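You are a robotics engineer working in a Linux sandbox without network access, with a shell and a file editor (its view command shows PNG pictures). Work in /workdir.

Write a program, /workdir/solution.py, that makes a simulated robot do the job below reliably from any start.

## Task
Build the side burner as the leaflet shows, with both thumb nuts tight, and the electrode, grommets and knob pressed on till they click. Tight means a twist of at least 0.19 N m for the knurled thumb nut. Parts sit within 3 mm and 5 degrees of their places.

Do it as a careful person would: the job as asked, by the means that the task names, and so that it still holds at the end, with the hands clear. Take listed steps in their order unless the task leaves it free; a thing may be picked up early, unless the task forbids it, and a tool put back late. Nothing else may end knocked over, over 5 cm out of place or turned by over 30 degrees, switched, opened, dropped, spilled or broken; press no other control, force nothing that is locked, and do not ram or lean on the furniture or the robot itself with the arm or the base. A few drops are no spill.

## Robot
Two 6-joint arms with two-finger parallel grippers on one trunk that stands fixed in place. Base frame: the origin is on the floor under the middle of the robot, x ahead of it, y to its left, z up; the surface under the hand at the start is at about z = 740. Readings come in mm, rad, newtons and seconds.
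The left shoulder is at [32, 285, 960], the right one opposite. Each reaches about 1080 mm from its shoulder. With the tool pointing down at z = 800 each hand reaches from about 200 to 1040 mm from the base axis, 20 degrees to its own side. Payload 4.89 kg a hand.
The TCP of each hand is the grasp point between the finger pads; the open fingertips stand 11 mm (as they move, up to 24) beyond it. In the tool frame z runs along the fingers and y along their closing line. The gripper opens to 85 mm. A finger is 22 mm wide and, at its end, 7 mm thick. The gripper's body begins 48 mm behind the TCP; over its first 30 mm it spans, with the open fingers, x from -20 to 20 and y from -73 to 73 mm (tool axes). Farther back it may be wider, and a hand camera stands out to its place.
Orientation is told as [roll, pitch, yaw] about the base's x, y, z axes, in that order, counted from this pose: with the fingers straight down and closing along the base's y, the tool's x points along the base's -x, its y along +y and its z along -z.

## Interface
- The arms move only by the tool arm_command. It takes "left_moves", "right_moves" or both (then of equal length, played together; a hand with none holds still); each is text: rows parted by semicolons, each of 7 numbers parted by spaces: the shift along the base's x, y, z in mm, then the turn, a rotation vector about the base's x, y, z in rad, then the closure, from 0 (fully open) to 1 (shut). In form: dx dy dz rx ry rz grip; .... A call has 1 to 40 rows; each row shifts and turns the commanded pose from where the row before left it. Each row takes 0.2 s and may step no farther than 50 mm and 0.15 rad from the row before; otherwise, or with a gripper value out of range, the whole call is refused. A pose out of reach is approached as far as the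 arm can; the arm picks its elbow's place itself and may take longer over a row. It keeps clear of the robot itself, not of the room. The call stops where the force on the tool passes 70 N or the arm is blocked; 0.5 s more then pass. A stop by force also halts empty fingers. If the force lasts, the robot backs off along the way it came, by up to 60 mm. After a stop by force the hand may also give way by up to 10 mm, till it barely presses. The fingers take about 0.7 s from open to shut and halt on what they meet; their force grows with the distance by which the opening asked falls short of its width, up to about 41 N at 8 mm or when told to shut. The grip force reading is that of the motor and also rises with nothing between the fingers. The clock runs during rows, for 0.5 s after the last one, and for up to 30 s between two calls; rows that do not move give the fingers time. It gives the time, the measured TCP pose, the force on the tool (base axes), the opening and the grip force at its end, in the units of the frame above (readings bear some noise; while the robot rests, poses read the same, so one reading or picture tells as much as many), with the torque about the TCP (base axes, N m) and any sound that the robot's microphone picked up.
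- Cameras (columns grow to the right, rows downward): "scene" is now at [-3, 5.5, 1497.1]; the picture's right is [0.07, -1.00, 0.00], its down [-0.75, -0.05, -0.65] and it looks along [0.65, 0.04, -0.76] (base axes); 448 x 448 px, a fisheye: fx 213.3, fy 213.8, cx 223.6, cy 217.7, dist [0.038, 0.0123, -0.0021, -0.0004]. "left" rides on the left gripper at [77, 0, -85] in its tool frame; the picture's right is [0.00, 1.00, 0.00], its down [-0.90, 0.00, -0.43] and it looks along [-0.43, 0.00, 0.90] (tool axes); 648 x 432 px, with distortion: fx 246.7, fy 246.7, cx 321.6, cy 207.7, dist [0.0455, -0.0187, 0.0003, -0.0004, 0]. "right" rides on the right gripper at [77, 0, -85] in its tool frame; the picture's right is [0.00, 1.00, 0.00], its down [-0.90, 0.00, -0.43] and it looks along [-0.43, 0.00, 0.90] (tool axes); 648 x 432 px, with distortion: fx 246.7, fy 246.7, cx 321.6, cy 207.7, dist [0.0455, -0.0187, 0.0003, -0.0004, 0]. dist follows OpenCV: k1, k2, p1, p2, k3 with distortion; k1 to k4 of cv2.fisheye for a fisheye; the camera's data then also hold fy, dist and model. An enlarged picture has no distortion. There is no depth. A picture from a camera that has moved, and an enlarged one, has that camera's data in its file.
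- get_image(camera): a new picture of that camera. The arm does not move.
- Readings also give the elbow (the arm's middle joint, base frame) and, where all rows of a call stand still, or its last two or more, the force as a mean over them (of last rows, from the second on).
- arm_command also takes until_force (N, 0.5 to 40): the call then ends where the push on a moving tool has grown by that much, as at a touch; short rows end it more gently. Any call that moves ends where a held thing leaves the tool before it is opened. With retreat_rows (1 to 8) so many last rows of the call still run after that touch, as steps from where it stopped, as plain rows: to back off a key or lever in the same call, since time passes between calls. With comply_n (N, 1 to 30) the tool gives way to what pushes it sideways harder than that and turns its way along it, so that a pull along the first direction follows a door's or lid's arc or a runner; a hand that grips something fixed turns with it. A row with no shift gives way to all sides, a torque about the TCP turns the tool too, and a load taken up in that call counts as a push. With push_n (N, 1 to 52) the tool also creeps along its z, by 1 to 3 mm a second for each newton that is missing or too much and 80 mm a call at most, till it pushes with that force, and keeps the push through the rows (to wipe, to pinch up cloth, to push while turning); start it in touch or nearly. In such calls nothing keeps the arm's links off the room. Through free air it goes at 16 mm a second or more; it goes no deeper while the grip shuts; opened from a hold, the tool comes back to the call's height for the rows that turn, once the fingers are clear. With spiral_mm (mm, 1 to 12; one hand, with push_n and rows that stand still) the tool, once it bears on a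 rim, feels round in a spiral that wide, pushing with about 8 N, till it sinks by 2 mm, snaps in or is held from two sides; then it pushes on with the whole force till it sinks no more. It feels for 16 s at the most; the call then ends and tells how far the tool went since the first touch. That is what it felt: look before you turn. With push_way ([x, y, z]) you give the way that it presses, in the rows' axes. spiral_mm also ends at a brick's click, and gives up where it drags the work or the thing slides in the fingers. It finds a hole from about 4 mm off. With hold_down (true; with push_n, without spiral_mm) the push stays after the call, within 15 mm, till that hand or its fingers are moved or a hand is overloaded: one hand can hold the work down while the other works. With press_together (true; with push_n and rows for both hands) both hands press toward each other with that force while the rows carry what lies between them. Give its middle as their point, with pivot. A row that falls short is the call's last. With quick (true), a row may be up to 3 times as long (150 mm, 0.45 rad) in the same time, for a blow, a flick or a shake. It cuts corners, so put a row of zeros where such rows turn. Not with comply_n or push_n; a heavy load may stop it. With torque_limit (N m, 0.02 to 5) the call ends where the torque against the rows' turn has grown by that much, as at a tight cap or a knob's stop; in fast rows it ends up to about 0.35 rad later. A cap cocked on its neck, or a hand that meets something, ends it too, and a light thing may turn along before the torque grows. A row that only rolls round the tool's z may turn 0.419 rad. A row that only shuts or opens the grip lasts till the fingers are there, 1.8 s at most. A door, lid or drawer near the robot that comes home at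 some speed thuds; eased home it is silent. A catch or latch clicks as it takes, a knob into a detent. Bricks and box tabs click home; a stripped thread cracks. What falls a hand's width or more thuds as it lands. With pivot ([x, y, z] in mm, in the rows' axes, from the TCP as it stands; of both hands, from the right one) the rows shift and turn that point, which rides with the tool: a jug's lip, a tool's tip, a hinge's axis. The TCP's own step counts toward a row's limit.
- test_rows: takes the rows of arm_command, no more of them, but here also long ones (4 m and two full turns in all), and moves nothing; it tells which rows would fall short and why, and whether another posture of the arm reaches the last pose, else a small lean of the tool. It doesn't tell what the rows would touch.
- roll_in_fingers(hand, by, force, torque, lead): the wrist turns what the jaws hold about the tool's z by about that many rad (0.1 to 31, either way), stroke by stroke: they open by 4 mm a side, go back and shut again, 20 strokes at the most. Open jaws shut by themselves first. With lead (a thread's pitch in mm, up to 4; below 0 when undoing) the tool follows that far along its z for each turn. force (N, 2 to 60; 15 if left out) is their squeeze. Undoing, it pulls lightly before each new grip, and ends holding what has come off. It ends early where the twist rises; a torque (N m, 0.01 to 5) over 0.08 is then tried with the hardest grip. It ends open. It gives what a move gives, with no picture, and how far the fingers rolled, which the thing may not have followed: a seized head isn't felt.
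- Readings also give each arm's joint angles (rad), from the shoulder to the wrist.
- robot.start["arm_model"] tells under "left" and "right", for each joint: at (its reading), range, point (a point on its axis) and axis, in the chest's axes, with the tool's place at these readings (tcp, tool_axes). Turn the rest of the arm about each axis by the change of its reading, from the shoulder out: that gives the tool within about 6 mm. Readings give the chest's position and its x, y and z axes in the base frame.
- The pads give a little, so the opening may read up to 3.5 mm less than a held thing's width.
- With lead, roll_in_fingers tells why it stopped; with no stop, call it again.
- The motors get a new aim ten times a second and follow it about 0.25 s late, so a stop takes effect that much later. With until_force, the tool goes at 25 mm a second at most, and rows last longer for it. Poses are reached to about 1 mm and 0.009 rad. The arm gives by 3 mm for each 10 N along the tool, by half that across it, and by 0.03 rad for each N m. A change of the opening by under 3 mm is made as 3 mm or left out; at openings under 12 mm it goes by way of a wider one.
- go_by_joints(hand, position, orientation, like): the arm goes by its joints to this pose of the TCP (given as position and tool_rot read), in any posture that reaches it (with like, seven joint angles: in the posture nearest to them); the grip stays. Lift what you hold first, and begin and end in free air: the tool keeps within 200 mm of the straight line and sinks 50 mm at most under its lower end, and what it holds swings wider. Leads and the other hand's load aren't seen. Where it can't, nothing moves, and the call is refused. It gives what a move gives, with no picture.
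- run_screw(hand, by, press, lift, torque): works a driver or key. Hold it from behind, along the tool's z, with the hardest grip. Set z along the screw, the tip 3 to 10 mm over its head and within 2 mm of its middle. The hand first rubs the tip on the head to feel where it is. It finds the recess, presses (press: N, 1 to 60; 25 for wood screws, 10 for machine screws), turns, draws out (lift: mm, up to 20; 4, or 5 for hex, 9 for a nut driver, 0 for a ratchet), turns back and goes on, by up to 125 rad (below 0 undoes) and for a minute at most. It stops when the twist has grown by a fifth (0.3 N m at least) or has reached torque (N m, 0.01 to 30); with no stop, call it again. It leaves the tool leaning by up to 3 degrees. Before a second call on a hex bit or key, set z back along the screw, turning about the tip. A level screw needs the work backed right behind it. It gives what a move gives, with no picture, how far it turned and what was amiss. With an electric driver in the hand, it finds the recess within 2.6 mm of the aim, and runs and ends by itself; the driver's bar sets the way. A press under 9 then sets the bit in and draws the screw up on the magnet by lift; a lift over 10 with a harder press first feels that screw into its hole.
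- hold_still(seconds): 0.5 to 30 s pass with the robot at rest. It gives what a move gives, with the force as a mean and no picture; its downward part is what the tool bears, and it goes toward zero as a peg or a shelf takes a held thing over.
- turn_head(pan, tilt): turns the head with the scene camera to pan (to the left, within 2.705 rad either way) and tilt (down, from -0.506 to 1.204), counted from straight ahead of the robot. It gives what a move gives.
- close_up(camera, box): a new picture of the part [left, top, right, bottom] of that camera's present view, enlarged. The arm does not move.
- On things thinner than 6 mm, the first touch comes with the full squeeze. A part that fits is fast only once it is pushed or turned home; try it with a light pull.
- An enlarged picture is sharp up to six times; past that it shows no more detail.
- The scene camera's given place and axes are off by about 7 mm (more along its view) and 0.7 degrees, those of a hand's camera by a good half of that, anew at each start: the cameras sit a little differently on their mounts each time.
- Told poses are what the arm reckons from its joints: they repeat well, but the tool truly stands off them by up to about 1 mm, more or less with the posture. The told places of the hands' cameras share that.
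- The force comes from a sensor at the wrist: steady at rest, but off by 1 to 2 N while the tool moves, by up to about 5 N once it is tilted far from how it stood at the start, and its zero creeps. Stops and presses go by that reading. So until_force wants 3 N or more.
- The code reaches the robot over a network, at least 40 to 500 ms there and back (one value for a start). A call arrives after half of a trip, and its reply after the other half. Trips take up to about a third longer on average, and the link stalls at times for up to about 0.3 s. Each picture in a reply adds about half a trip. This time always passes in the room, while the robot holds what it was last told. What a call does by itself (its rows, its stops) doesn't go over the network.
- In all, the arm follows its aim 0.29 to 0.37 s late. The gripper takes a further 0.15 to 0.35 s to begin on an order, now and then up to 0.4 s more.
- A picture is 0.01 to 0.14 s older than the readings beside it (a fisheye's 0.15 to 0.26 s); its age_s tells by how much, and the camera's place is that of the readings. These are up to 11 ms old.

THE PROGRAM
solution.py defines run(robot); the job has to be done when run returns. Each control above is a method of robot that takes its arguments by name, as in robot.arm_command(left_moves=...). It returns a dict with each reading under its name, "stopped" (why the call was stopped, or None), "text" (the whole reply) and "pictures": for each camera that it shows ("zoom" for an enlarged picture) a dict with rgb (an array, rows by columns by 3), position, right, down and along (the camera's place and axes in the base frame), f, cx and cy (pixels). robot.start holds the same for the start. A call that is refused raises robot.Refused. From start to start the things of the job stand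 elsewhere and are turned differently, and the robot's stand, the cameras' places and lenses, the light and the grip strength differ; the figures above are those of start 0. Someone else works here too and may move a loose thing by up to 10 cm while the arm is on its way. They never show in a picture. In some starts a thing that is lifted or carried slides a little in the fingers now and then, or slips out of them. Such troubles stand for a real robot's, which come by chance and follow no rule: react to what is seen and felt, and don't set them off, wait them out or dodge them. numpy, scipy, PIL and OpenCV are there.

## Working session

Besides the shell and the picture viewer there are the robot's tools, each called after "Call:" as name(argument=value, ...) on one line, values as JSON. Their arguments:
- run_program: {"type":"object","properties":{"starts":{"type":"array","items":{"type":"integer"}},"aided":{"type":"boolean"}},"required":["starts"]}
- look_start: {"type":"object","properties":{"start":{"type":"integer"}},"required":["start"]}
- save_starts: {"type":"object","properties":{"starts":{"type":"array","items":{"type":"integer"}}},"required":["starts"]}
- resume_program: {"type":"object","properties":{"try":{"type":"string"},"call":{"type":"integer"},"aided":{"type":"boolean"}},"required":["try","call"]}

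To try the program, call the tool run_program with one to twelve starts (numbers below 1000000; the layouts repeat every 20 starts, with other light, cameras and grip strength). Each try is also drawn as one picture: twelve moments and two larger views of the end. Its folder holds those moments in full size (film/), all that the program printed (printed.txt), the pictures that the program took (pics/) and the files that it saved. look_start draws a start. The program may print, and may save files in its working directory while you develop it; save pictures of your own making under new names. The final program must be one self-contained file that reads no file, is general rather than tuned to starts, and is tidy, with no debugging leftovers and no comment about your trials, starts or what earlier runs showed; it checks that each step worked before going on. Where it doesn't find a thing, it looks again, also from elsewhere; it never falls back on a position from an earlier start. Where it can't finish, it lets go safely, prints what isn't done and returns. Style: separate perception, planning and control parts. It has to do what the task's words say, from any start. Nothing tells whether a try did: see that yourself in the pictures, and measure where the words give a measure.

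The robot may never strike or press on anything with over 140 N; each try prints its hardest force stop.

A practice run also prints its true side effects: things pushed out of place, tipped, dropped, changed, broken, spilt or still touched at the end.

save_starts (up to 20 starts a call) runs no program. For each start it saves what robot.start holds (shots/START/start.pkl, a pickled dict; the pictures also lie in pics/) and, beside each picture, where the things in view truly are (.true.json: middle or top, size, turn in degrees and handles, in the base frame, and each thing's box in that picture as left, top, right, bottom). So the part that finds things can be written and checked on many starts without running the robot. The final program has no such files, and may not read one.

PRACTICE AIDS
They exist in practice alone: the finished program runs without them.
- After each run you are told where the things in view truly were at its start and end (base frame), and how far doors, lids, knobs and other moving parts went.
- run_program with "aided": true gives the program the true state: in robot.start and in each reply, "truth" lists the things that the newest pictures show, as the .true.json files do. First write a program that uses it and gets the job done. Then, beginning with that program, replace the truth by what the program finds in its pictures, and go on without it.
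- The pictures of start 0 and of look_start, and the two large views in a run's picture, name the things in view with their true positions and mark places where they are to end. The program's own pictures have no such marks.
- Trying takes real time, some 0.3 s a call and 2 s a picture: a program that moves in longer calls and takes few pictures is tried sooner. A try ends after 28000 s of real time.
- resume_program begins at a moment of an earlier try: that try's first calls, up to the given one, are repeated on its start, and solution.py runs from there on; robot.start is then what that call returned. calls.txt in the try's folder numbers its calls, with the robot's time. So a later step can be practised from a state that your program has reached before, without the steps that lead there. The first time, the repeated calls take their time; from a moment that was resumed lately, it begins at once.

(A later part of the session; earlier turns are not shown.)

```bash
cd /workdir/dev && cat src/30_find.py
```

```text
# ======================================================================================
# Perception: finding things
# ======================================================================================

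STEEP = 0.8   # a part that tilts more than this lies rather than stands
GUARD_TOPPLED = [spin(yaw) @ turn(EX * math.pi / 2) @ spin(roll)   # on one of its legs, or on the ends of both
                 for yaw in all_round(22) for roll in (0, -0.75 * math.pi)]


def table_tint_in(views):
    """The tint of the table, which is the greenest large surface in the views."""
    plan = Plan((330, -650), (1050, 650), TABLE_Z, 6.0)
    seen = np.vstack([drawn[valid] for drawn, valid in (plan.draw(view, tint(view.logs)) for view in views)])
    greenest = np.percentile(seen[:, 0], 15)
    return np.median(seen[np.abs(seen[:, 0] - greenest) < 0.03], 0)


class Outline:
    """What a view should show of a thing: edges, with the thing's colour inside them and another outside."""

    def __init__(self, view, kind, pose, others, cell):
        shape, eye = kind.shape, pose.local(view.eye)
        pitch = max(shape.pitch, kind.radius / 9)
        points, tangents = shape.edges(eye, pitch)
        world = pose(points)
        seen = ~view.behind_fingers(world) & ~view.behind(others, world)
        points, tangents, world = points[seen], tangents[seen], world[seen]
        pixel = float(view.pixel_size(pose(kind.middle)))
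        self.view, self.grain = view, 2 ** np.clip(round(2 * math.log2(cell / pixel)) / 2, 0, 5)
        self.maps = view.cues(self.grain)
        along = view.project(pose(points + 0.2 * tangents)) - view.project(world)
        direction = np.round(np.arctan2(along[:, 0], -along[:, 1]) / math.pi * DIRECTIONS).astype(int) % DIRECTIONS
        self.points, self.layer, self.weight = world, direction, np.ones(len(world))
        if kind.colour in COLOURS:
            aside = unit(np.cross(tangents, eye - points)) * 1.6 * pixel * self.grain
            probes = np.vstack([points + aside, points - aside])
            rays = unit(probes - eye)
            inside = shape.hides(probes + rays * 2 * kind.radius, eye)
            weight = np.where(inside, 0.5, -0.5)
            weight *= ~view.behind([other for other in others if other.kind.colour == kind.colour],
                                   pose(probes + rays * 250))
            if kind.shiny:
                depth = pose(probes)[:, 2] - pose(shape.skin)[:, 2].max() + 2.5
                weight *= ~inside | shape.hides(probes - rays * (depth / (rays @ pose.R[2]))[:, None], eye)
            self.points = np.vstack([world, pose(probes)])
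            self.layer = np.r_[direction, np.full(len(probes), DIRECTIONS + COLOURS.index(kind.colour))]
            self.weight = np.r_[self.weight, weight]
        self.weight *= pitch / (pixel * self.grain)

    def evidence(self, shifts):
        """For each shift of the thing, what speaks for it less what speaks against it; and the most there could be."""
        pixels = self.view.project(self.points + shifts[:, None])
        cells = np.clip(np.floor((pixels + 0.5) / self.grain) + 1, 0, vec(*self.maps.shape[1::-1]) - 1).astype(int)
        found = self.maps[cells[..., 1], cells[..., 0], self.layer]
        return found @ self.weight / 100, (found != 0) @ np.abs(self.weight)


def grid(span, step, axes=(EX, EY)):
    """Shifts in a disc of the plane of the two axes."""
    ticks = step * np.arange(-(span // step), span // step + 1)
    return np.array([a * axes[0] + b * axes[1] for a in ticks for b in ticks if math.hypot(a, b) <= span + step / 2])


class Ground:
    """The heights on which a loose part may come to rest: those of the table and of the things' broad tops."""

    def __init__(self, things):
        skin = np.vstack([thing.skin for thing in things])
        self.tops = np.full((520, 720), TABLE_Z, np.float32)
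        np.maximum.at(self.tops, self._cells(skin), skin[:, 2])
        self.tops = cv2.erode(cv2.dilate(self.tops, np.ones((3, 3))), np.ones((7, 7)))

    def _cells(self, points):
        cells = np.clip((points[..., :2] - (100, -900)) // 2.5, 0, vec(*self.tops.shape) - 1).astype(int)
        return cells[..., 0], cells[..., 1]

    def under(self, points):
        return self.tops[self._cells(points)]

    def settle(self, skin, shifts):
        """The shifts, each raised or lowered till a thing with this skin rests."""
        skin = skin[np.argsort(skin[:, 2])]
        lowest = skin[np.unique((skin[:, :2] // 5) @ (1000, 1), return_index=True)[1]]
        return shifts + UP * (self.under(lowest + shifts[:, None]) - lowest[:, 2]).max(1)[:, None]


def search(kind, poses, shifts, views, others, cell, ground=None):
    """Each of the poses at its best shift, at rest if the ground is given, with the evidence for it; the best first."""
    found = []
    for pose in poses:
        tried = ground.settle(pose(kind.shape.skin), shifts) if ground else shifts
        evidence = sum(Outline(view, kind, pose, others, cell).evidence(tried)[0] for view in views)
        best = int(np.argmax(evidence))
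        found.append((float(evidence[best]), pose.shifted(tried[best])))
    return sorted(found, key=lambda pair: -pair[0])


def likeness(kind, pose, views, others, cell):
    """The share (-1 to 1) of the evidence for the thing at this pose, and the most evidence that there could be."""
    evidence, most = np.sum([Outline(view, kind, pose, others, cell).evidence(np.zeros((1, 3))) for view in views], 0)
    return float(evidence[0] / max(most[0], 6 * kind.radius / cell)), float(most[0])


def rested(kind, axes, middle, floor):
    """The pose with these axes that has its middle over the given point and its lowest point on the floor."""
    place = middle - axes @ kind.middle
    return Pose((*place[:2], floor - (kind.shape.skin @ axes[2]).min()), axes)


def postures(kind, step, tilts):
    """The axes, about step apart, that a thing of this kind can have at these tilts."""
    def angles(arc):
        return np.linspace(0, arc, max(1, round(arc / step)), endpoint=False)

    spins = angles(2 * math.pi / kind.sameness) if kind.sameness else [0.0]
    return [turn(heading(angle / max(math.sin(tilt), 1e-6)) * tilt) @ spin(roll)
            for tilt in tilts for angle in angles(2 * math.pi * math.sin(tilt)) for roll in spins]


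def best_views(views, point, others, count):
    """The views that show the point largest."""
    showing = [view for view in views if view.shows(point[None], others, 8)[0]]
    return sorted(showing, key=lambda view: norm(view.eye - point) / view.focal[0])[:count]


def traced(kind):
    """The kind with the shape by which its pose is measured most finely."""
    return replace(kind, shape=GUARD_TOP) if kind is GUARD_KIND else kind


def depth_in(slab, thing):
    """How deep the thing reaches into the pan or the board; 0 for anything else."""
    if slab.kind not in (PAN_KIND, BOARD_KIND):
        return 0.0
    return -slab.kind.shape.solids[0].distance(slab.pose.local(thing.skin)).min()


class Finder:
    """Looks for a thing of one kind in some views, among other things that may hide it or bear it."""

    def __init__(self, kind, views, others, cell):
        self.kind, self.views, self.others, self.cell = kind, views, others, cell
        self.ground = Ground(others)

    def rated(self, pose, free, reach=2.0):
        """The thing fitted to the views from this pose, with its score; and the weight of the evidence for it."""
        reaches = self.cell * np.r_[np.geomspace(reach, 1, round(math.log2(reach)) + 1), 0.7, 0.7]
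        pose, support = fit_pose(self.kind, pose, self.views, free, reaches, self.others)
        share, most = likeness(self.kind, pose, self.views, self.others, 0.7 * self.cell)
        if self.kind is GUARD_KIND and pose.tilt < STEEP:
            _, top = fit_pose(traced(self.kind), pose, self.views, free, reaches[-2:], self.others, stiffness=1.0)
            dbg2('pan top',round(share,2),round(support,2),round(top,2),pose(self.kind.middle).round(),round(pose.tilt,2))  #D
            support = 0.5 * support + top - 0.25
        thing = Thing(self.kind, pose)
        seen = np.mean([view.share_shown(thing, self.others) for view in self.views])
        sunk = max(TABLE_Z - thing.skin[:, 2].min(), *(depth_in(other, thing) for other in self.others))
        thing.score = float((share + support) * min(1.0, seen / 0.7) - 0.25 - 0.1 * max(0.0, sunk - 10))
        return thing, thing.score * most

    def candidates(self, point, span, axes, cell):
        poses = [rested(self.kind, R, point, float(self.ground.under(point))) for R in axes]
        shifts = grid(max(span, 2 * cell), cell)
        return [pose for _, pose in search(self.kind, poses, shifts, self.views, self.others, cell, self.ground)]

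    def resting(self, point, span):
        """The best finds within span of the point that rest on a level top."""
        kind, finds = self.kind, []
        for tilt in kind.rests:
            axes = postures(kind, np.clip(3.5 * self.cell / kind.radius, 0.1, 0.45), [tilt])
            free = freedoms((EX, EY), (UP,) if len(axes) > 1 else (), kind.radius)
            finds += [self.rated(pose, free) for pose in self.candidates(point, span, axes, self.cell)[:2]]
        return finds

    def leaning(self, point, span, count=8):
        """The best finds within span of the point that lean on something."""
        kind = self.kind
        step, coarseness = (0.28, max(1.0, 6.0 / self.cell)) if kind.sameness else (0.45, 1.0)
        axes = postures(kind, step, kind.leans) + (GUARD_TOPPLED if kind is GUARD_KIND else [])
        poses = self.candidates(point, span, axes, coarseness * self.cell)[:count]
        return [self.loosely(pose, 2 * coarseness) for pose in poses]

    def loosely(self, pose, reach=2.0):
        """The find near this pose, free to move in all ways; it weighs less than one that rests."""
        free = freedoms(np.eye(3), pose.R.T[:3 if self.kind.sameness else 2], self.kind.radius)
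        thing, weight = self.rated(pose, free, reach)
        return thing, 0.87 * weight


def best_find(finds):
    return max(finds, key=lambda find: find[1])[0]


def bright_lines(view):
    """How surely (0 to 1) each pixel lies on a thin bright line."""
    shine = np.log(view.rgb.astype(np.float32) + 12) @ SHINE
    ridge = cv2.morphologyEx(cv2.GaussianBlur(shine, (0, 0), 0.6), cv2.MORPH_TOPHAT, np.ones((5, 5)))
    return cv2.GaussianBlur(np.clip(ridge / 0.2 - 0.25, 0, 1), (0, 0), 0.7)


class TableMap:
    """The views' colours, redrawn from above and merged."""

    def __init__(self, views, pan, leaflet):
        others = [pan, leaflet]
        self.plan = Plan((280, -760), (1160, 760), TABLE_Z, 3.0)
        self.plan.points[..., 2] = Ground(others).under(self.plan.points) + 12
        self.views, self.others = views, others
        merged = self.merge(
            self.plan, lambda view: np.dstack([*view.colours().values(), np.max(edge_maps(view.logs, 1), 0)]))
        self.colours = dict(zip((*COLOURS, "edged"), np.moveaxis(merged, -1, 0)))
        self.colours["edged"] *= PAN.solids[0].distance(pan.pose.local(self.plan.points - UP * 16)) < -3
        _, labels, stats, _ = cv2.connectedComponentsWithStats((self.colours["table"] > 0.6).astype(np.uint8))
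        green = np.argwhere(labels == 1 + np.argmax(stats[1:, cv2.CC_STAT_AREA]))[:, ::-1]
        whole = cv2.fillConvexPoly(np.zeros(labels.shape, np.uint8), cv2.convexHull(green.astype(np.int32)), 1)
        self.on_table = cv2.erode(whole, np.ones((11, 11)), borderValue=0)
        behind = self.plan.cells(leaflet.pose([(-3, -214, 0), (-3, 214, 0), (600, 360, 0), (600, -360, 0)]))
        cv2.fillConvexPoly(self.on_table, np.round(behind).astype(np.int32), 0)

    def merge(self, plan, image_of):
        total, weights = 0.0, 1e-3
        for view in self.views:
            drawn, valid = plan.draw(view, image_of(view))
            valid[valid] = ~view.behind(self.others, plan.points[valid])
            weight = (valid * (300 / np.linalg.norm(plan.points - view.eye, axis=-1)) ** 4)[..., None]
            total, weights = total + weight * drawn.reshape(valid.shape + (-1,)), weights + weight
        return (total / weights).astype(np.float32)

    def without(self, plan, image, things):
        """The image, drawn on the plan, with the places of the things wiped out."""
        image = image * cv2.resize(self.on_table, image.shape[::-1])
        for thing in things:
            for column, row in np.unique(np.round(plan.cells(thing.skin)).astype(int), axis=0):
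                cv2.circle(image, (column, row), 2, 0, -1)
        return image

    def spots(self, colour, radius, count, taken):
        """Points around which, within radius, there is most of the colour, apart from the things taken."""
        present = self.without(self.plan, self.colours[colour], taken)
        cells = round(radius / self.plan.cell)
        disc = cv2.getStructuringElement(cv2.MORPH_ELLIPSE, (2 * cells + 1, 2 * cells + 1)).astype(np.float32)
        cover = cv2.GaussianBlur(cv2.filter2D(present, -1, disc / disc.sum()), (0, 0), 0.25 * cells)
        cover -= 0.7 * cv2.GaussianBlur(present, (0, 0), 2 * cells)
        points = []
        while len(points) < count and cover.max() > 0.04:
            peak = np.unravel_index(np.argmax(cover), cover.shape)[::-1]
            points.append(self.plan.points[peak[::-1]])
            cv2.circle(cover, tuple(map(int, peak)), round(1.7 * cells), 0, -1)
        return points

    def guard_poses(self, count, taken):
        """Poses at which thin bright lines, at the height of a wind guard's top edge, meet at a right angle."""
        plan = Plan((280, -760), (1160, 760), TABLE_Z + GUARD_HEIGHT, 2.0)
        lines = cv2.morphologyEx(self.merge(plan, bright_lines)[..., 0], cv2.MORPH_TOPHAT, np.ones((5, 5)))
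        lines, length = self.without(plan, lines, taken), round(GUARD_LEG / plan.cell)

        def leg(angle):
            kernel = np.zeros((2 * length + 1, 2 * length + 1), np.uint8)
            end = length * (1 + heading(angle)[:2])
            cv2.line(kernel, (length, length), tuple(map(int, np.round(end))), 255, 1, cv2.LINE_AA)
            return np.maximum(cv2.filter2D(lines, -1, np.float32(kernel / kernel.sum())), 0)

        best, best_angle, poses = np.zeros_like(lines), np.zeros_like(lines), []
        for first in np.linspace(0, math.pi / 2, 30, endpoint=False):
            angles = first + all_round(4)
            legs = [leg(angle) for angle in angles]
            for angle, one, other in zip(angles, legs, legs[1:] + legs):
                best_angle[one * other > best] = angle
                best = np.maximum(best, one * other)
        for _ in range(count):
            row, column = map(int, np.unravel_index(np.argmax(best), best.shape))
            poses.append(Pose(plan.place((column, row)) - UP * GUARD_HEIGHT, spin(best_angle[row, column])))
            cv2.circle(best, (column, row), 12, 0, -1)
        return poses


def find_leaflet(views, pan):
    """The leaflet, which stands somewhere behind the pan and faces the robot."""
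    poses = [Pose((pan.p[0] + 200, pan.p[1], TABLE_Z), spin(angle)) for angle in np.arange(-0.6, 0.61, 0.1)]
    others = [Thing(PAN_KIND, pan)]
    pose = search(LEAFLET_KIND, poses, grid(220, 12), views, others, 12)[0][1]
    pose, _ = fit_pose(LEAFLET_KIND, pose, views, freedoms((EX, EY), (UP,), 200), (20, 10, 5, 3), others)
    return Thing(LEAFLET_KIND, pose, likeness(LEAFLET_KIND, pose, views, others, 5)[0])


def overlapping(a, b):
    """Whether the two things can't both be there."""
    if norm(a.middle - b.middle) > a.kind.radius + b.kind.radius:
        return False
    small, large = sorted((a, b), key=lambda thing: thing.kind.radius)
    if small.kind is large.kind and norm(a.middle - b.middle) < 0.8 * a.kind.radius:
        return True
    if large.kind in (PAN_KIND, BOARD_KIND):
        return depth_in(large, small) > 10
    least = 2.5 if large.kind is GUARD_KIND else 0.35 * min(small.kind.radius, 16)
    return np.linalg.norm(large.skin - small.middle, axis=1).min() < least


def survey_finder(kind, point, views, others):
    """A finder with the views of the table that show this point best; None if none of them shows it."""
    showing = best_views(views, point + UP * 5, others, 4 if kind is GUARD_KIND else 3)
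    return Finder(kind, showing, others, np.clip(kind.radius / 25, 1.5, 5)) if showing else None


def hinted_finds(kind, count, table, things, lost):
    """Things that may be of this kind, at the places where the table's map hints at one."""
    alike, finds = [thing for thing in things if thing.kind.colour == kind.colour], []
    if kind is GUARD_KIND:
        spots = [pose(kind.middle) for pose in table.guard_poses(count + 3, alike)]
    else:
        radius = kind.radius * (0.75 if kind.radius < 25 else 0.95)
        spots = table.spots(kind.colour, radius, count + 3, alike)
        if lost and kind.colour == "pale":
            spots += table.spots("edged", radius, 14, [thing for thing in things if thing.kind is not PAN_KIND])
    for spot in spots:
        finder, span = survey_finder(kind, spot, table.views, things), np.clip(0.5 * kind.radius, 16, 40)
        if finder:
            leaning = finder.leaning(spot, span) if lost and kind.sameness else []
            finds.append(best_find(finder.resting(spot, span) + leaning))
    return finds


def fallen_finds(lost, table, things):
    """Things that may be the large part that was lost, in any posture near where it fell."""
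    kind, spot = lost.kind, vec(*lost.middle[:2], TABLE_Z + PAN_HEIGHT)
    finder = Finder(kind, best_views(table.views, spot, [], 5), things, kind.radius / 25)
    return [thing for thing, _ in finder.resting(spot, 120) + finder.leaning(spot, 120, 24)] if finder.views else []


def find_things(scene, table, mistaken=()):
    """Adds the things that are missing to the scene, as far as they can be found, and gives them.

    Finds like the mistaken ones are passed over.
    """
    def possible(thing):
        return thing.score > 0.1 and not any(overlapping(thing, other) for other in (*scene.around(), *mistaken))

    known = len(scene.others)
    for kind in sorted(filter(scene.missing, (BOARD_KIND, *PART_KINDS)), key=lambda kind: -kind.radius):
        lost = scene.lost if scene.lost and scene.lost.kind is kind else None
        finds = hinted_finds(kind, scene.missing(kind), table, scene.around(), lost)
        if lost and kind.sameness and not any(thing.score > 0.7 and possible(thing) for thing in finds):
            finds += fallen_finds(lost, table, scene.around())
        for thing in finds:
            thing.score += 0.2 * bool(lost and norm((thing.middle - lost.middle)[:2]) < 150)
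        for thing in sorted(finds, key=lambda thing: -thing.score):
            dbg2('   ',kind.name,thing.middle,round(thing.pose.tilt,2),round(thing.score,2))  #D
            if scene.missing(kind) and possible(thing):
                scene.others.append(thing)
    return scene.others[known:]


def still_there(thing, views, others):
    """Whether the views show the thing at its place, or don't show that place at all."""
    finder = thing.kind is not LEAFLET_KIND and survey_finder(thing.kind, thing.middle, views, others)
    return not finder or finder.rated(thing.pose, freedoms((EX, EY)))[0].score > 0.2


def follow_pan(scene, views):
    """Brings the pan's pose up to date if it has been shifted."""
    def fitted(pose, reaches):
        return fit_pose(PAN_KIND, pose, views, LEVEL, reaches, scene.loose(LEAFLET_KIND), scene.filled)

    known = scene.pan.pose
    views = best_views(views, known.p + UP * 60, [], 4)
    if views:
        turned = [known @ Pose(R=spin(angle)) for angle in np.arange(-0.48, 0.49, 0.04)]
        rough = search(PAN_KIND, turned, grid(120, 4), views, [], 4)[0][1]
        pose, support = max(fitted(known, (3, 1.5, 1)), fitted(rough, (6, 3, 1.5, 1)), key=lambda fit: fit[1])
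        dbg2('    pan', pose.p - known.p, pose.yaw - known.yaw, support, rough.p - known.p)  #D
        if support > 0.2 and norm(pose(STEM) - known(STEM)) + norm(pose.p - known.p) > 3:
            scene.pan.pose = pose


def take_stock(scene, views):
    """Drops from the scene what these views of the whole table don't bear out. Gives their map."""
    follow_pan(scene, views)
    scene.others = [thing for thing in scene.others if still_there(thing, views, scene.around(thing))]
    return TableMap(views, scene.pan, *scene.loose(LEAFLET_KIND))


def with_pointer(pose, views):
    """A knob's pose, turned about its axis as its red pointer shows; None where that isn't seen."""
    spots = grid(13, 0.25)
    points = pose(spots + UP * KNOB_TOP)
    red = np.zeros(len(spots))
    for view in views:
        if unit(view.eye - points[0]) @ pose.axis > 0.4:
            redness = view.sample(view.rgb, view.project(points)[None])[0] @ (1, -0.5, -0.5)
            red += (redness - np.median(redness)) * ~view.behind_fingers(points)
    peak = np.percentile(red, 98)
    stripe = spots[red > 0.5 * peak]
    if peak < 15 or not 250 < len(stripe) < 900:
        return None
    along = np.linalg.eigh(np.cov(stripe.T))[1][:, -1]
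    outward = unit(stripe.mean(0))
    return pose @ Pose(R=spin(bearing(-(along * np.sign(along @ outward) + 0.25 * outward))))


def examine(thing, views, scene, span, least_score):
    """The thing as close views show it within span of its supposed place; None if it isn't there."""
    kind, others = thing.kind, scene.around(thing)
    span = max(span, 45 if kind is GUARD_KIND else 0.25 * kind.radius)
    finder = Finder(kind, views, others, np.clip(max(kind.radius, span) / 25, 0.8, 2.5))
    finds = finder.resting(thing.middle, span)
    finds += [finder.loosely(pose) for pose in (thing.pose, best_find(finds).pose)]
    finds += finder.leaning(thing.middle, span)
    for seat in scene.free(seat for seat in SEATS if seat.kind is kind and seat.fixing != "rest"):
        home = scene.pan.pose @ seat.pose
        if norm(home(kind.middle) - thing.middle) < span + 10:
            seated = [finder.rated(home.shifted(UP * gap), freedoms(np.eye(3))) for gap in np.arange(0, seat.depth, 2)]
            finds += [(part, weight * (1.3 if scene.has_entered(part, seat) else 1)) for part, weight in seated]
    found = best_find(finds)
    dbg2('    examined', [(round(t.pose.tilt,2),round(t.score,2),round(w)) for t,w in sorted(finds,key=lambda f:-f[1])[:5]])  #D
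    if found.score < least_score:
        return None
    if not kind.sameness:
        axes = spin(bearing(found.pose.axis)) @ turn(EY * found.pose.tilt)
        found.pose = Pose(found.middle - axes @ kind.middle, axes)
    if kind is GUARD_KIND and found.pose.tilt < 0.03:
        found.pose, _ = fit_pose(traced(kind), found.pose, views, LEVEL, (2, 1), others)
    if kind is KNOB_KIND and found.pose.tilt < STEEP:
        found.pose = with_pointer(found.pose, views)
    return found if found.pose else None


def confirm(thing, view, others):
    """The level shift that brings the thing to where the view shows it; None if it isn't near its place."""
    kind = traced(thing.kind) if thing.pose.tilt < 0.2 else thing.kind
    pose, support = fit_pose(kind, thing.pose, [view], freedoms((EX, EY)), (2.5, 1.5, 0.8), others, stiffness=1.0)
    seen = support - 0.3 if kind.shape.line_width else likeness(kind, pose, [view], others, 0.8)[0]
    dbg('    confirm',(pose.p-thing.pose.p).round(2),round(support,2),round(seen,2))  #D
    return pose.p - thing.pose.p if seen > 0 else None


def held_pose(thing, view, others):
    """Where the view shows a thing that is supposed to be in the fingers at its pose; None if it can't tell.

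    Between the pads it can only have slid along them, and turned about its axis or the line on which they close.
    """
    kind, (across, closing, along) = traced(thing.kind), view.tool.R.T
    rolls = np.arange(-0.16, 0.17, 0.08) if kind is BASE_KIND else [0.0]
    free = freedoms((across, closing, along), (closing, thing.pose.axis)[:min(2, len(rolls))], kind.radius)
    if kind is GROMMET_KIND:
        share = min(1.0, view.opening / kind.handles[0].width)
        kind = replace(kind, shape=Squashed(kind.shape, closing @ thing.pose.R, share))
    reaches, pad = (2.5, 1.5, 1, 0.7), thing.pose.local(view.tool(UP * 18))
    fits = [fit_pose(kind, thing.pose, [view], free[:, :3], reaches, stiffness=3)]
    if thing.kind is not GUARD_KIND:
        turned = [thing.pose.nudged(np.r_[0, 0, 0, closing * angle], pad) @ Pose(R=spin(roll))
                  for angle in np.arange(-0.32, 0.33, 0.08) for roll in rolls]
        slid = search(kind, turned, grid(7, 0.8, (across, along)), [view], others, 0.85)[:9]
        fits += [fit_pose(kind, pose, [view], free, reaches, stiffness=3) for _, pose in slid]

    def merit(fit):
        turned_by = norm(turn_of(fit[0].R @ thing.pose.R.T))
        return fit[1] - 0.015 * norm(fit[0](pad) - thing.pose(pad)) - 0.2 * turned_by - 0.04 * (turned_by > 1e-6)

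    pose, support = max(fits, key=merit)
    dbg('    held',*[(np.round(view.tool.R.T@(p(pad)-thing.pose(pad)),2),np.round(view.tool.R.T@turn_of(p.R@thing.pose.R.T),2)[1:],round(e,2)) for p,e in (fits[0],max(fits[1:] or fits,key=merit))])  #D
    if kind is KNOB_KIND:
        pose = with_pointer(pose, [view]) or pose
    return pose if support > 0.2 else None


def sits(thing, view, others):
    """Whether the view shows a part at the pose that it should have."""
    kind = traced(thing.kind)
    pose, support = fit_pose(kind, thing.pose, [view], freedoms((EX, EY)), (1.5, 1, 0.7), others, stiffness=1.0)
    share, _ = likeness(thing.kind, pose, [view], others, np.clip(kind.radius / 35, 0.6, 1.8))
    dbg('    sits', pose.p - thing.pose.p, support, share, view.share_shown(thing, others))  #D
    if kind is KNOB_KIND:
        pose = with_pointer(pose, [view]) or pose
        dbg('    pointer', math.degrees(wrap(pose.yaw - thing.pose.yaw)))  #D
    return support + share > 0.45 and not apart(pose, thing.pose, 2.5, 0.065)


def track_pan(scene, wide, close, others):
    """The pan's pose from a wide view, refined where a close view looks; None if it isn't near its place."""
    pose, support = fit_pose(PAN_KIND, scene.pan.pose, [wide], LEVEL, (6, 3, 1.5, 1), others, scene.filled)
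    near, fit = fit_pose(PAN_KIND, pose, [close], freedoms((EX, EY)), (1.5, 1, 0.7), others, scene.filled, 3.0)
    dbg('    pan',(pose.p-scene.pan.pose.p).round(2),round(pose.yaw-scene.pan.pose.yaw,4),round(support,2),(near.p-pose.p).round(2),round(fit,2))  #D
    return near if support > 0.22 else None
```

```bash
cd /workdir/dev && cat rg; cat inj.py; W=200 ./lg 027_start707 | head -150
```

```text
#!/bin/bash
# rg run from to [pattern]
awk -v a=$2 -v b=$3 '{c=substr($1,2)+0} c>=a && c<=b' /workdir/runs/$1*/dbg.txt | grep -v '   @\|checkpoint\|get_image\|close_up' | grep -E "${4:-TROUBLE|studied|transfer|INJECT|touched|built|STEP}" | sed 's/ t[0-9]* / /; s/\.0\([] )]\)/\1/g; s/\.\([ )]\)/\1/g; s/\(\.[0-9]\)[0-9]*/\1/g; s/thumb //; s/burner //' | cut -c1-${W:-150}

# ---- practice harness: lets parts fall out of the fingers during carries
_irng=None; _INJ=dict(due=None,p=0.33,done=set(),lost=None,alltruth={})
_note0=_note
def _note(r):
    _note0(r)
    if r.get('truth') is not None and r.get('pictures') and _INJ['lost'] is not None: _INJ['seen']+=r['truth']
_take0=Builder.take
def _take(self,tr):
    global _irng
    if _irng is None: _irng=np.random.default_rng(int(abs(self.scene.pan.pose.p[0])*1e4)%1000003)
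    _take0(self,tr); _INJ['due']=None
    key=(tr.thing.kind.name,len(self.scene.filled))
    p=_INJ['p']*(0.6 if tr.thing.kind is BASE_KIND else 1)
    if key not in _INJ['done'] and not (tr.goal.seat and self.scene.has_entered(tr.thing,tr.goal.seat)):
        if tr.goal.seat or _irng.random()<0.4:
            _INJ['done'].add(key)
            if _irng.random()<p: _INJ['due']=_D['t']+_irng.uniform(0.7,5.0); _INJ['b']=self
Builder.take=_take
_follow0=Hand.follow
def _follow(self,poses,**o):
    due=_INJ['due']
    if due is None or not self.kind or o: return _follow0(self,poses,**o)
    k=int((due-_D['t'])/0.2)
    if k>=len(poses)+2 or k>36: return _follow0(self,poses,**o)
    k=max(0,min(k,len(poses))-1); _INJ['due']=None
    poses=(list(poses)+[poses[-1]]*4)[:k+4]; rows=[]; c0=min(1,max(0,1-self.asked_opening/85)); op=min(85,self.opening+6); c1=1-op/85
    for i,pose in enumerate(poses):
        rows.append(' '.join(f'{x:.5f}' for x in (*(pose.p-self.pose.p),*turn_of(pose.R@self.pose.R.T),c0 if i<k else c1))); self.pose=pose
    kind=self.kind; self.reply=self.order('arm_command',**{f'{self.side}_moves':';'.join(rows)}); self.pose=self.measured; self.asked_opening=op+2
    dbg('INJECT',kind.name,'at',self.held.middle); _INJ['lost']=(kind,self.held.middle); _INJ['seen']=[]
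    raise Trouble('DROPPED')
Hand.follow=_follow
_survey0=Builder.survey
def _survey(self):
    v0=len(_D['log']); known=[t.middle for t in self.scene.around()]; _survey0(self)
    if _INJ['lost'] is None: return
    kind,at=_INJ['lost']; _INJ['lost']=None
    c=[t for t in _INJ['seen'][::-1] if t['name'].endswith(kind.name.split()[-1]) and min(norm(m-t['centre']) for m in known)>6]
    if not c: return dbg('LOST',kind.name,'survey',v0,len(_D['log']),'not in truth')
    t=min(c,key=lambda t:norm(at-t['centre'])); v1=len(_D['log'])
    th=Thing(kind,Pose(vec(*t['centre'])-kind.middle)); hand=min(self.hands,key=lambda h:norm(th.middle-h.arm.hub)+100*h.parked)
    others=[o for o in self.scene.around() if not(o.kind is kind and norm(o.middle-th.middle)<25)]
    try:
        hand.asked_opening=FULL_OPENING
        for pose in viewpoints(hand,th,others,3): self.travel(hand,pose); hand.look(th.skin,16)
    except Trouble as e: dbg('harness',e)
    dbg('LOST',kind.name,'survey',v0,v1,len(_D['log']),'truth',t['centre'],t['tilt'],t['yaw'],t['foot_top_z'],'found',len(others)<len(self.scene.around()))
Builder.survey=_survey
_insert0=Builder.insert
def _insert(self,hand,seat,home):
    if seat.kind is SUPPORT_KIND and not _INJ.get('pop'):
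        _INJ['pop']=True
        if _irng.random()<0.25: hand.popped=True; dbg('INJECT pop')
    return _insert0(self,hand,seat,home)
Builder.insert=_insert
c15 v7 t34 calibrated left [3.9 -2.2 0.0679] [-0.00712 0.00358 0.00106] [654.2 51.1 789.8] -1.619 [8.1 8.8 9.1 8.3 8.8 7.5 8.2]
c42 v20 t89 calibrated right [-3.9 -0.9 7.9] [-0.0 0.00371 0.00266] [656.6 49.2 789.8] -1.622 [7.6 7.3 8.9 7.9 8.5 7.8 7.3]
c54 v26 t114 scene leaf[924.0 35.0 872.0]T0.0s0.84 boar[559.0 -263.0 753.0]T0.0s1.37 supp[686.0 312.0 768.0]T0.0s1.09 guar[700.0 -358.0 768.0]T0.0s1.13 guar[701.0 -177.0 768.0]T0.0s0.91 base[387.0 283
c59 v28 t155 studied l burner base [387.1 283.4 751.0] moved [-0.2 0.3 0.0] tilt 0. yaw 160.3 s 1.058 TRUE [0.9 -0.4 0.0] 0 -20. (740. 762.)
c59 v28 t155 == transfer burner base left cost 2.749 grasp [384.2 282.8 767.4] (0.18 [0.0 0.0 0.0]) put [655.2 51.9 817.1] (-1.098 [0.0 0.0 0.0]) seat
c61 v29 t170     confirm [-0.1 -0.07 0.0] 0.72 0.69
c63 v29 t177 gripped l d [-0.0877 0.0613 0.0508] r [0.00124 0.0043 0.00467] F [-0.6 -0.9 0.9] w 54. g [27.7]
c66 v30 t184     held ([-0.1 0.2 -0.2] [0.0 0.0] 0.61) ([-0.09 0.2 -0.2] [0.0 0.0] 0.64)
c66 v30 t184 held l burner base [657.0 49.0 834.6] moved [0.3 -0.00605 0.2] tilt 0.1 yaw 87.3 s 1. TRUE [1.0 0.0191 0.4] 0 -93. (823. 846.)
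c68 v32 t184     pan [-2.2 2.0 0.0] 0.003 0.87 [-0.04 -0.0 0.0] 0.88
c69 v32 t192    ~ arm_ until_force=5.0 stopped in row 18 (left hand): FORCE
c69 v32 t192 touched l d [0.6 -0.4 0.3] r [-0.000968 0.00223 0.00177] F [0.0 -1.1 1.1] w 54. g [27.7]
c72 v33 t196 built l burner base [654.3 51.3 800.8] moved [0.0 0.0 0.0] tilt 0. yaw 87.2 s 1. TRUE [1.7 -0.3 0.2] 0 -93. (790. 812.)
c72 v33 t196     sits [0.5 -0.0658 0.0] 0.59 0.683 0.919
c77 v35 t211 studied r thumb nut [479.7 -169.9 747.5] moved [0.2 -0.4 0.0] tilt 0. yaw 0. s 1.107 TRUE [-0.7 1.9 -0.5] 0 -119. (740. 755.)
c77 v35 t211 == transfer thumb nut right cost 3.057 grasp [479.7 -169.9 767.6] (0.262 [0.0 0.0 0.0]) put [651.3 -10.7 821.4] (0.737 [0.0 0.0 0.0]) seat
c79 v36 t218     confirm [0.2 -0.2 0.0] 0.65 0.75
c81 v36 t225 gripped r d [0.0706 -0.3 -0.4] r [0.00142 0.00245 -0.0018] F [-0.5 0.4 0.5] w 23.9 g [27.5]
c84 v37 t232     held ([0.5 -0.9 -0.8] [0.0 0.0] 0.64) ([0.09 -0.9 -0.5] [-0.04 0.0] 0.65)
c84 v37 t232 held r thumb nut [651.3 -12.2 831.6] moved [0.2 -1.1 0.8] tilt 0.2 yaw 27.1 s 1. TRUE [-1.3 2.2 -0.6] 0 -93. (824. 839.)
c86 v39 t232     pan [2.4 -2.0 0.0] -0.002 0.55 [0.5 0.09 0.0] 0.58
c87 v39 t237    ~ arm_ until_force=5.0 stopped in row 10 (right hand): FORCE
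c87 v39 t237 touched r d [-0.8 -0.0511 6.7] r [-0.000717 -0.00188 -0.000608] F [0.2 -0.2 0.3] w 23.9 g [27.8]
c88 v39 t302    ~ roll by=31.0 fingers rolled: 18.675 | strokes: 7
c89 v39 t365    ~ roll by=31.0 fingers rolled: 15.708 | strokes: 6
c90 v39 t399    ~ roll by=31.0 fingers rolled: 3.543 | strokes: 4 | stopped: TIGHT
c93 v40 t403 built r thumb nut [654.1 -12.6 801.3] moved [0.0 0.0 0.0] tilt 0. yaw 27.1 s 1. TRUE [-2.1 1.6 -0.3] 0 -118. (794. 809.)
c93 v40 t403     sits [-0.8 -0.6 0.0] 0.545 0.548 0.986
c97 v42 t410 studied r thumb nut [786.5 -230.8 747.5] moved [-0.4 0.2 0.0] tilt 0. yaw 0. s 1.066 TRUE [-0.5 1.8 -0.5] 0 77. (740. 755.)
c97 v42 t410 == transfer thumb nut right cost 3.911 grasp [786.5 -230.8 767.6] (0. [0.0 0.0 0.0]) put [660.4 111.3 821.4] (0.735 [0.0 0.0 0.0]) seat
c99 v43 t418     confirm [0.1 -0.02 0.0] 0.68 0.76
c101 v43 t425 gripped r d [-0.3 -0.0205 0.3] r [-0.002 -0.004 0.002] F [-0.3 -0.2 0.4] w 23.9 g [27.6]
c104 v44 t433     held ([0.4 -1.2 -0.2] [0.0 0.0] 0.69) ([-0.5 -1.1 0.8] [-0.04 0.0] 0.67)
c104 v44 t433 held r thumb nut [661.2 110.4 831.9] moved [0.5 -1.2 0.2] tilt 0.1 yaw 42.1 s 1. TRUE [-1.2 2.6 -0.9] 0 118. (824. 839.)
c106 v46 t433     pan [-0.1 -0.6 0.0] -0.001 0.47 [0.3 0.05 0.0] 0.65
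c107 v46 t439    ~ arm_ until_force=5.0 stopped in row 10 (right hand): FORCE
c107 v46 t439 touched r d [-0.8 0.2 6.1] r [-0.00285 0.00344 0.00131] F [-0.4 -0.1 0.9] w 23.9 g [28.0]
c108 v46 t504    ~ roll by=31.0 fingers rolled: 18.5 | strokes: 7
c109 v46 t568    ~ roll by=31.0 fingers rolled: 15.708 | strokes: 6
c110 v46 t603    ~ roll by=31.0 fingers rolled: 3.543 | strokes: 4 | stopped: TIGHT
c113 v47 t606 built r thumb nut [660.6 110.7 801.3] moved [0.0 0.0 0.0] tilt 0. yaw 42.1 s 1. TRUE [-2.6 2.3 -0.3] 0 93. (794. 809.)
c113 v47 t606     sits [-1.1 0.2 0.0] 0.565 0.604 1.
c117 v49 t615 studied r electrode [558.7 -445.1 746.0] moved [0.0718 -0.2 0.0875] tilt 90. yaw -21.7 s 1.229 TRUE [0.3 1.1 0.00366] 90 158. (740. 752.)
c117 v49 t615 == transfer electrode right cost 12.022 grasp [576.1 -452.1 763.6] (-0.379 [0.4 1.0 -0.0]) put [597.8 43.0 819.5] (0.473 [0.2 -0.5 0.0]) seat
c119 v50 t623     confirm [0.3 -0.5 0.0] 0.78 0.74
c121 v50 t630 gripped r d [-0.4 0.2 0.6] r [0.0 0.00112 -0.00669] F [0.3 -0.2 0.8] w 12. g [28.0]
c123 v50 t635 INJECT electrode at [569.5 -338.9 828.7]
c123 v50 t635 TROUBLE DROPPED
c163 v68 t747 studied r electrode [630.7 -414.8 746.0] moved [-0.1 -0.1 0.0875] tilt 90. yaw -25.1 s 1.204 TRUE [0.3 1.8 0.00366] 90 65. (739. 753.)
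c163 v68 t747 scene leaf[924.0 35.0 872.0]T0.0s0.84 boar[559.0 -263.0 753.0]T0.0s1.37 supp[686.0 312.0 768.0]T0.0s1.09 guar[700.0 -358.0 768.0]T0.0s1.13 guar[701.0 -177.0 768.0]T0.0s0.91 ring[549.0 33
c169 v71 t759 LOST electrode survey 50 68 71 truth (631. -413. 746.) 90 65. (739. 753.) found True
c173 v73 t765 studied r electrode [630.9 -414.9 746.0] moved [0.3 -0.1 0.0] tilt 90. yaw -25.1 s 1.104 TRUE [0.0735 1.9 0.00366] 90 65. (739. 753.)
c173 v73 t765 == transfer electrode right cost 12.054 grasp [619.0 -409.3 768.7] (-0.438 [-0.2 -0.5 0.0]) put [591.9 58.0 813.9] (2.829 [-0.3 -1.0 0.0]) seat
c175 v74 t773     confirm [-0.4 -0.09 0.0] 0.75 0.7
c177 v74 t780 gripped r d [-0.2 -0.2 0.2] r [0.000891 0.00599 -0.00288] F [-0.7 0.1 -1.4] w 12. g [27.5]
c180 v75 t790     held ([0.4 -0.8 -0.2] [0.0 0.0] 0.37) ([1.8 -1.3 -2.6] [-0.04 0.0] 0.54)
c180 v75 t790 held r electrode [612.3 52.8 834.8] moved [-1.1 1.7 2.5] tilt 2. yaw -17.7 s 1. TRUE [0.7 -0.8 -3.8] 3 -97. (811. 852.)
c182 v77 t790     pan [-0.3 1.3 0.0] -0. 0.37 [0.2 -0.01 0.0] 0.46
c183 v77 t796    ~ arm_ until_force=5.0 stopped in row 9 (right hand): FORCE
c183 v77 t796 touched r d [-0.1 -0.2 12.6] r [-0.0 -0.00365 -0.00545] F [0.0 0.4 -2.3] w 12. g [28.2]
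c185 v77 t800 pushed r d [-0.1 -0.4 12.6] r [-0.0013 -0.00118 -0.007] F [-0.3 -0.3 1.7] w 12. g [28.4]
c186 v77 t817    ~ arm_ push_n=10.0 spiral_mm=3.5 the right went: [0.7, 0.4, -3.9]
c186 v77 t817 spiral r d [0.6 0.0141 8.5] r [-0.00104 -0.00337 -0.0] F [-3.1 0.3 3.2] w 12. g [27.6]
c187 v77 t819 eased r d [0.8 -0.2 8.5] r [-0.00129 -0.00119 0.018] F [-1.8 -0.1 2.7] w 12. g [27.8]
c188 v77 t821 TROUBLE the right hand has no way to its next place
c191 v78 t833     held ([1.0 -0.03 1.3] [0.0 0.0] 0.6) ([3.1 -0.09 -1.1] [0.06 0.0] 0.66)
c191 v78 t833 held r electrode [629.6 -415.7 766.5] moved [-0.3 0.0874 -1.6] tilt 90.2 yaw -82.4 s 1. TRUE [-0.6 2.7 -0.5] 87 66. (758. 774.)
c192 v78 t837    ~ arm_ until_force=5.0 stopped in row 11 (right hand): FORCE
c192 v78 t837 set down r d [0.1 0.6 0.3] r [0.0 -0.000698 -0.0] F [0.0 0.5 -0.5] w 12. g [27.8]
c198 v80 t848 studied r electrode [630.1 -413.5 746.0] moved [-0.6 0.9 -0.3] tilt 90. yaw -24.6 s 1.165 TRUE [-0.1 1.5 0.00366] 90 66. (739. 753.)
c198 v80 t848 == transfer electrode right cost 12.495 grasp [618.2 -408.0 768.7] (-0.43 [-0.2 -0.5 0.0]) put [591.3 47.6 813.9] (-2.931 [0.2 -1.0 0.0]) seat
c200 v81 t856     confirm [-0.5 -0.2 0.0] 0.76 0.72
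c202 v81 t863 gripped r d [0.5 0.3 0.0707] r [0.00117 0.00254 -0.00104] F [-0.9 -0.1 -1.3] w 11.6 g [27.7]
c206 v82 t875     held ([0.1 -1.0 -0.5] [0.0 0.0] 0.57) ([-2.4 -0.8 3.0] [-0.02 0.0] 0.52)
c206 v82 t875 held r electrode [611.7 52.6 831.9] moved [-0.6 0.9 0.3] tilt 0.1 yaw 11.7 s 1. TRUE [0.3 0.4 -0.9] 0 -66. (811. 851.)
c208 v84 t875     pan [-1.2 -0.05 0.0] -0.006 0.43 [0.4 0.03 0.0] 0.49
c209 v84 t881    ~ arm_ until_force=5.0 stopped in row 11 (right hand): FORCE
c209 v84 t881 touched r d [-0.3 0.3 9.1] r [-0.00111 0.0 -0.002] F [-2.4 1.2 -2.5] w 11.6 g [27.8]
c211 v84 t885 pushed r d [-0.7 0.2 2.0] r [0.000881 -0.00447 -0.00126] F [-4.9 -0.5 2.7] w 11.6 g [27.8]
c213 v84 t889    ~ arm_ push_n=18.0 heard: snap
c217 v85 t896 built r electrode [612.6 52.5 800.8] moved [0.0 0.0 0.0] tilt 0. yaw 11.7 s 1. TRUE [-1.6 0.5 0.2] 0 -66. (781. 821.)
c217 v85 t896     sits [-0.5 -0.3 0.0] 0.467 0.431 0.954
c221 v87 t907 studied r grommet [369.3 -216.7 749.5] moved [0.4 -0.4 0.0] tilt 0. yaw 0. s 1.305 TRUE [-0.3 1.7 -0.5] 0 105. (740. 759.)
c221 v87 t907 == transfer grommet right cost 2.731 grasp [369.3 -216.7 773.3] (0.524 [0.0 0.0 0.0]) put [582.7 -15.9 816.1] (0.728 [0.0 0.0 0.0]) seat
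c223 v88 t914     confirm [-0.3 -0.2 0.0] 0.75 0.84
c225 v88 t922 gripped r d [0.6 -0.4 -0.0917] r [0.00781 0.00448 -0.0056] F [-0.2 0.1 -0.5] w 14.1 g [13.8]
c228 v89 t929     held ([-0.3 -1.1 -0.01] [0.0 0.0] 0.73) ([-3.0 -0.8 3.7] [0.05 0.0] 0.61)
c228 v89 t929 held r grommet [583.2 -16.1 821.1] moved [1.0 -0.6 0.00752] tilt 0.3 yaw 11.5 s 1. TRUE [-2.2 2.1 0.9] 1 117. (812. 832.)
c230 v91 t929     pan [0.1 -1.4 0.0] 0.005 0.73 [0.06 0.1 0.0] 0.72
c231 v91 t935    ~ arm_ until_force=5.0 stopped in row 14 (right hand): FORCE
c231 v91 t935 touched r d [0.5 -0.2 0.6] r [0.00249 0.0036 -0.0] F [-0.6 0.5 0.6] w 17.7 g [20.8]
c234 v91 t941    ~ arm_ push_n=23.0 heard: snap
c238 v92 t947 built r grommet [583.3 -17.5 792.3] moved [0.0 0.0 0.0] tilt 0. yaw 12. s 1. TRUE [-1.3 1.5 0.7] 0 117. (783. 802.)
c238 v92 t947     sits [-0.2 -0.2 0.0] 0.777 0.775 1.
c242 v94 t955 studied r grommet [412.8 -264.1 749.5] moved [0.2 -0.4 0.0] tilt 0. yaw 0. s 1.343 TRUE [-0.8 2.1 -0.5] 0 12. (740. 759.)
c242 v94 t955 == transfer grommet right cost 3.046 grasp [412.8 -264.1 773.3] (0.524 [0.0 0.0 0.0]) put [723.1 -24.8 816.1] (0.472 [0.0 0.0 0.0]) seat
c244 v95 t962     confirm [-0.07 -0.2 0.0] 0.75 0.84
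c246 v95 t970 gripped r d [-0.3 -0.0537 0.4] r [-0.0025 0.00433 -0.000599] F [-0.1 -0.1 -0.7] w 13.7 g [12.4]
c248 v95 t974 INJECT grommet at [412.7 -264.4 841.9]
c248 v95 t974 TROUBLE DROPPED
c288 v113 t1075 studied r grommet [412.5 -264.8 749.5] moved [0.0151 -0.2 0.0] tilt 0. yaw 0. s 1.332 TRUE [-0.5 1.8 -0.5] 0 1. (740. 759.)
c288 v113 t1075 scene leaf[924.0 35.0 872.0]T0.0s0.84 boar[559.0 -263.0 753.0]T0.0s1.37 supp[686.0 312.0 768.0]T0.0s1.09 guar[700.0 -358.0 768.0]T0.0s1.13 guar[701.0 -177.0 768.0]T0.0s0.91 ring[549.0 
c294 v116 t1088 LOST grommet survey 95 113 116 truth (412. -263. 749.) 0 1. (740. 759.) found True
c298 v118 t1095 studied r grommet [412.6 -264.7 749.5] moved [0.0889 0.1 0.0] tilt 0. yaw 0. s 1.296 TRUE [-0.6 1.7 -0.5] 0 1. (740. 759.)
c298 v118 t1095 == transfer grommet right cost 3.045 grasp [412.6 -264.7 773.3] (0.524 [0.0 0.0 0.0]) put [723.1 -24.8 816.1] (0.472 [0.0 0.0 0.0]) seat
c300 v119 t1102     confirm [-0.04 -0.3 0.0] 0.74 0.83
c302 v119 t1110 gripped r d [0.0976 0.1 1.1] r [0.002 -0.00346 0.0024] F [-1.0 0.0 2.5] w 13.7 g [11.0]
c305 v120 t1118     held ([0.9 -0.8 0.9] [0.0 0.0] 0.68) ([-1.2 -0.5 3.8] [0.01 -0.0] 0.61)
c305 v120 t1118 held r grommet [723.1 -26.1 820.9] moved [-0.4 -1.1 -0.9] tilt 0.4 yaw -3. s 1. TRUE [-1.1 2.1 0.0773] 1 4. (811. 830.)
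c307 v122 t1118     pan [-0.3 0.7 0.0] -0. 0.44 [-0.07 -0.2 0.0] 0.73
c308 v122 t1124    ~ arm_ until_force=5.0 stopped in row 15 (right hand): FORCE
c308 v122 t1124 touched r d [-0.2 0.1 1.9] r [-0.000926 -0.00311 -0.000544] F [-1.2 0.4 0.4] w 16.3 g [19.2]
c311 v122 t1130    ~ arm_ push_n=23.0 heard: snap
c315 v123 t1137 built r grommet [722.7 -24.3 792.3] moved [0.0 0.0 0.0] tilt 0. yaw -3. s 1. TRUE [-0.7 2.3 0.7] 0 5. (783. 802.)
c315 v123 t1137     sits [0.3 -0.2 0.0] 0.782 0.77 1.
c319 v125 t1145 studied r grommet [369.1 -287.9 749.5] moved [0.0244 -0.6 0.0] tilt 0. yaw 0. s 1.294 TRUE [-0.1 1.9 -0.5] 0 -57. (740. 759.)
c319 v125 t1145 == transfer grommet right cost 2.891 grasp [369.1 -287.9 773.3] (0.524 [0.0 0.0 0.0]) put [590.1 122.8 816.1] (0.734 [0.0 0.0 0.0]) seat
c321 v126 t1152     confirm [0.1 0.08 0.0] 0.75 0.85
c323 v126 t1160 gripped r d [-0.0186 0.1 0.7] r [-0.00323 0.0016 0.0014] F [-0.8 0.4 0.1] w 14.1 g [13.3]
c325 v126 t1165    ~ arm_ heard: thud
c325 v126 t1165 INJECT grommet at [440.5 -154.1 840.7]
c325 v126 t1165 TROUBLE DROPPED
c365 v144 t1265 studied r grommet [406.8 -222.3 749.5] moved [1.7 -2.2 0.0] tilt 0. yaw 0. s 1.328 TRUE [-0.8 2.3 -0.5] 0 -42. (740. 759.)
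c365 v144 t1265 scene leaf[924.0 35.0 872.0]T0.0s0.84 boar[559.0 -263.0 753.0]T0.0s1.37 supp[686.0 312.0 768.0]T0.0s1.09 guar[700.0 -358.0 768.0]T0.0s1.13 guar[701.0 -177.0 768.0]T0.0s0.91 ring[549.0 
c371 v147 t1278 LOST grommet survey 126 144 147 truth (406. -220. 749.) 0 -42. (740. 759.) found True
c375 v149 t1284 studied r grommet [407.0 -222.3 749.5] moved [0.1 -0.0675 0.0] tilt 0. yaw 0. s 1.293 TRUE [-1.0 2.3 -0.5] 0 -42. (740. 759.)
c375 v149 t1284 == transfer grommet right cost 3.045 grasp [407.0 -222.3 773.3] (0.524 [0.0 0.0 0.0]) put [590.1 122.8 816.1] (0.734 [0.0 0.0 0.0]) seat
c377 v150 t1292     confirm [-0.3 -0.3 0.0] 0.75 0.82
c379 v150 t1300 gripped r d [0.4 0.5 0.5] r [-0.00759 0.00717 -0.00358] F [-0.8 -0.5 2.5] w 13.7 g [12.8]
c382 v151 t1308     held ([0.4 -0.9 0.7] [0.0 0.0] 0.69) ([-1.7 -0.6 3.6] [0.01 0.0] 0.62)
c382 v151 t1308 held r grommet [591.1 121.7 820.3] moved [0.3 -1.0 -0.7] tilt 0.2 yaw 12.2 s 1. TRUE [-1.1 2.3 -0.3] 2 -26. (810. 830.)
c384 v153 t1308     pan [1.0 -0.7 0.0] -0.002 0.47 [-0.06 0.1 0.0] 0.59
c385 v153 t1314    ~ arm_ until_force=5.0 stopped in row 13 (right hand): FORCE
c385 v153 t1314 touched r d [-0.7 -0.4 1.7] r [0.00319 0.00408 -0.00333] F [-0.7 -0.1 0.4] w 16.7 g [20.7]
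c388 v153 t1320    ~ arm_ push_n=23.0 heard: snap
c392 v154 t1327 built r grommet [591.1 122.3 792.3] moved [0.0 0.0 0.0] tilt 0. yaw 11.9 s 1. TRUE [-2.1 1.7 0.7] 0 -26. (783. 802.)
c392 v154 t1327     sits [-0.6 0.2 0.0] 0.782 0.777 1.
c396 v156 t1335 studied r grommet [404.5 -409.4 749.5] moved [-0.0748 -0.4 0.0] tilt 0. yaw 0. s 1.347 TRUE [0.5 1.4 -0.5] 0 -70. (740. 759.)
c396 v156 t1335 == transfer grommet right cost 3.686 grasp [404.5 -409.4 773.3] (0. [0.0 0.0 0.0]) put [730.9 114.8 816.1] (-0.053 [0.0 0.0 0.0]) seat
c398 v157 t1342     confirm [-0.6 -0.2 0.0] 0.75 0.83
c400 v157 t1350 gripped r d [0.4 -0.06 0.9] r [-0.002 0.007 0.0] F [-0.2 0.4 2.9] w 13.7 g [10.8]
c403 v158 t1360     held ([0.3 -0.8 0.5] [0.0 0.0] 0.66) ([-1.4 -0.6 2.7] [-0.01 -0.0] 0.65)
c403 v158 t1360 held r grommet [731.0 114.5 821.0] moved [-0.3 -0.8 -0.5] tilt 0.3 yaw -3.2 s 1. TRUE [-0.0337 1.5 -1.0] 0 -71. (811. 830.)
c405 v160 t1360     pan [-0.9 0.3 0.0] -0.001 0.56 [-0.3 0.4 0.0] 0.93
c406 v160 t1366    ~ arm_ until_force=5.0 stopped in row 12 (right hand): FORCE
c406 v160 t1366 touched r d [0.0674 0.3 6.6] r [0.00144 0.00256 -0.000719] F [-1.3 -0.2 -0.1] w 16.7 g [19.8]
c408 v160 t1370 pushed r d [-0.1 -0.3 2.1] r [0.00139 0.00156 -0.00272] F [-1.8 0.4 2.2] w 16.7 g [20.2]
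c411 v160 t1376    ~ arm_ push_n=23.0 heard: snap
c415 v161 t1382 built r grommet [729.8 115.5 792.3] moved [0.0 0.0 0.0] tilt 0. yaw -3.1 s 1. TRUE [-0.8 1.5 0.7] 0 -71. (783. 802.)
c415 v161 t1382     sits [0.2 0.1 0.0] 0.784 0.786 1.
```

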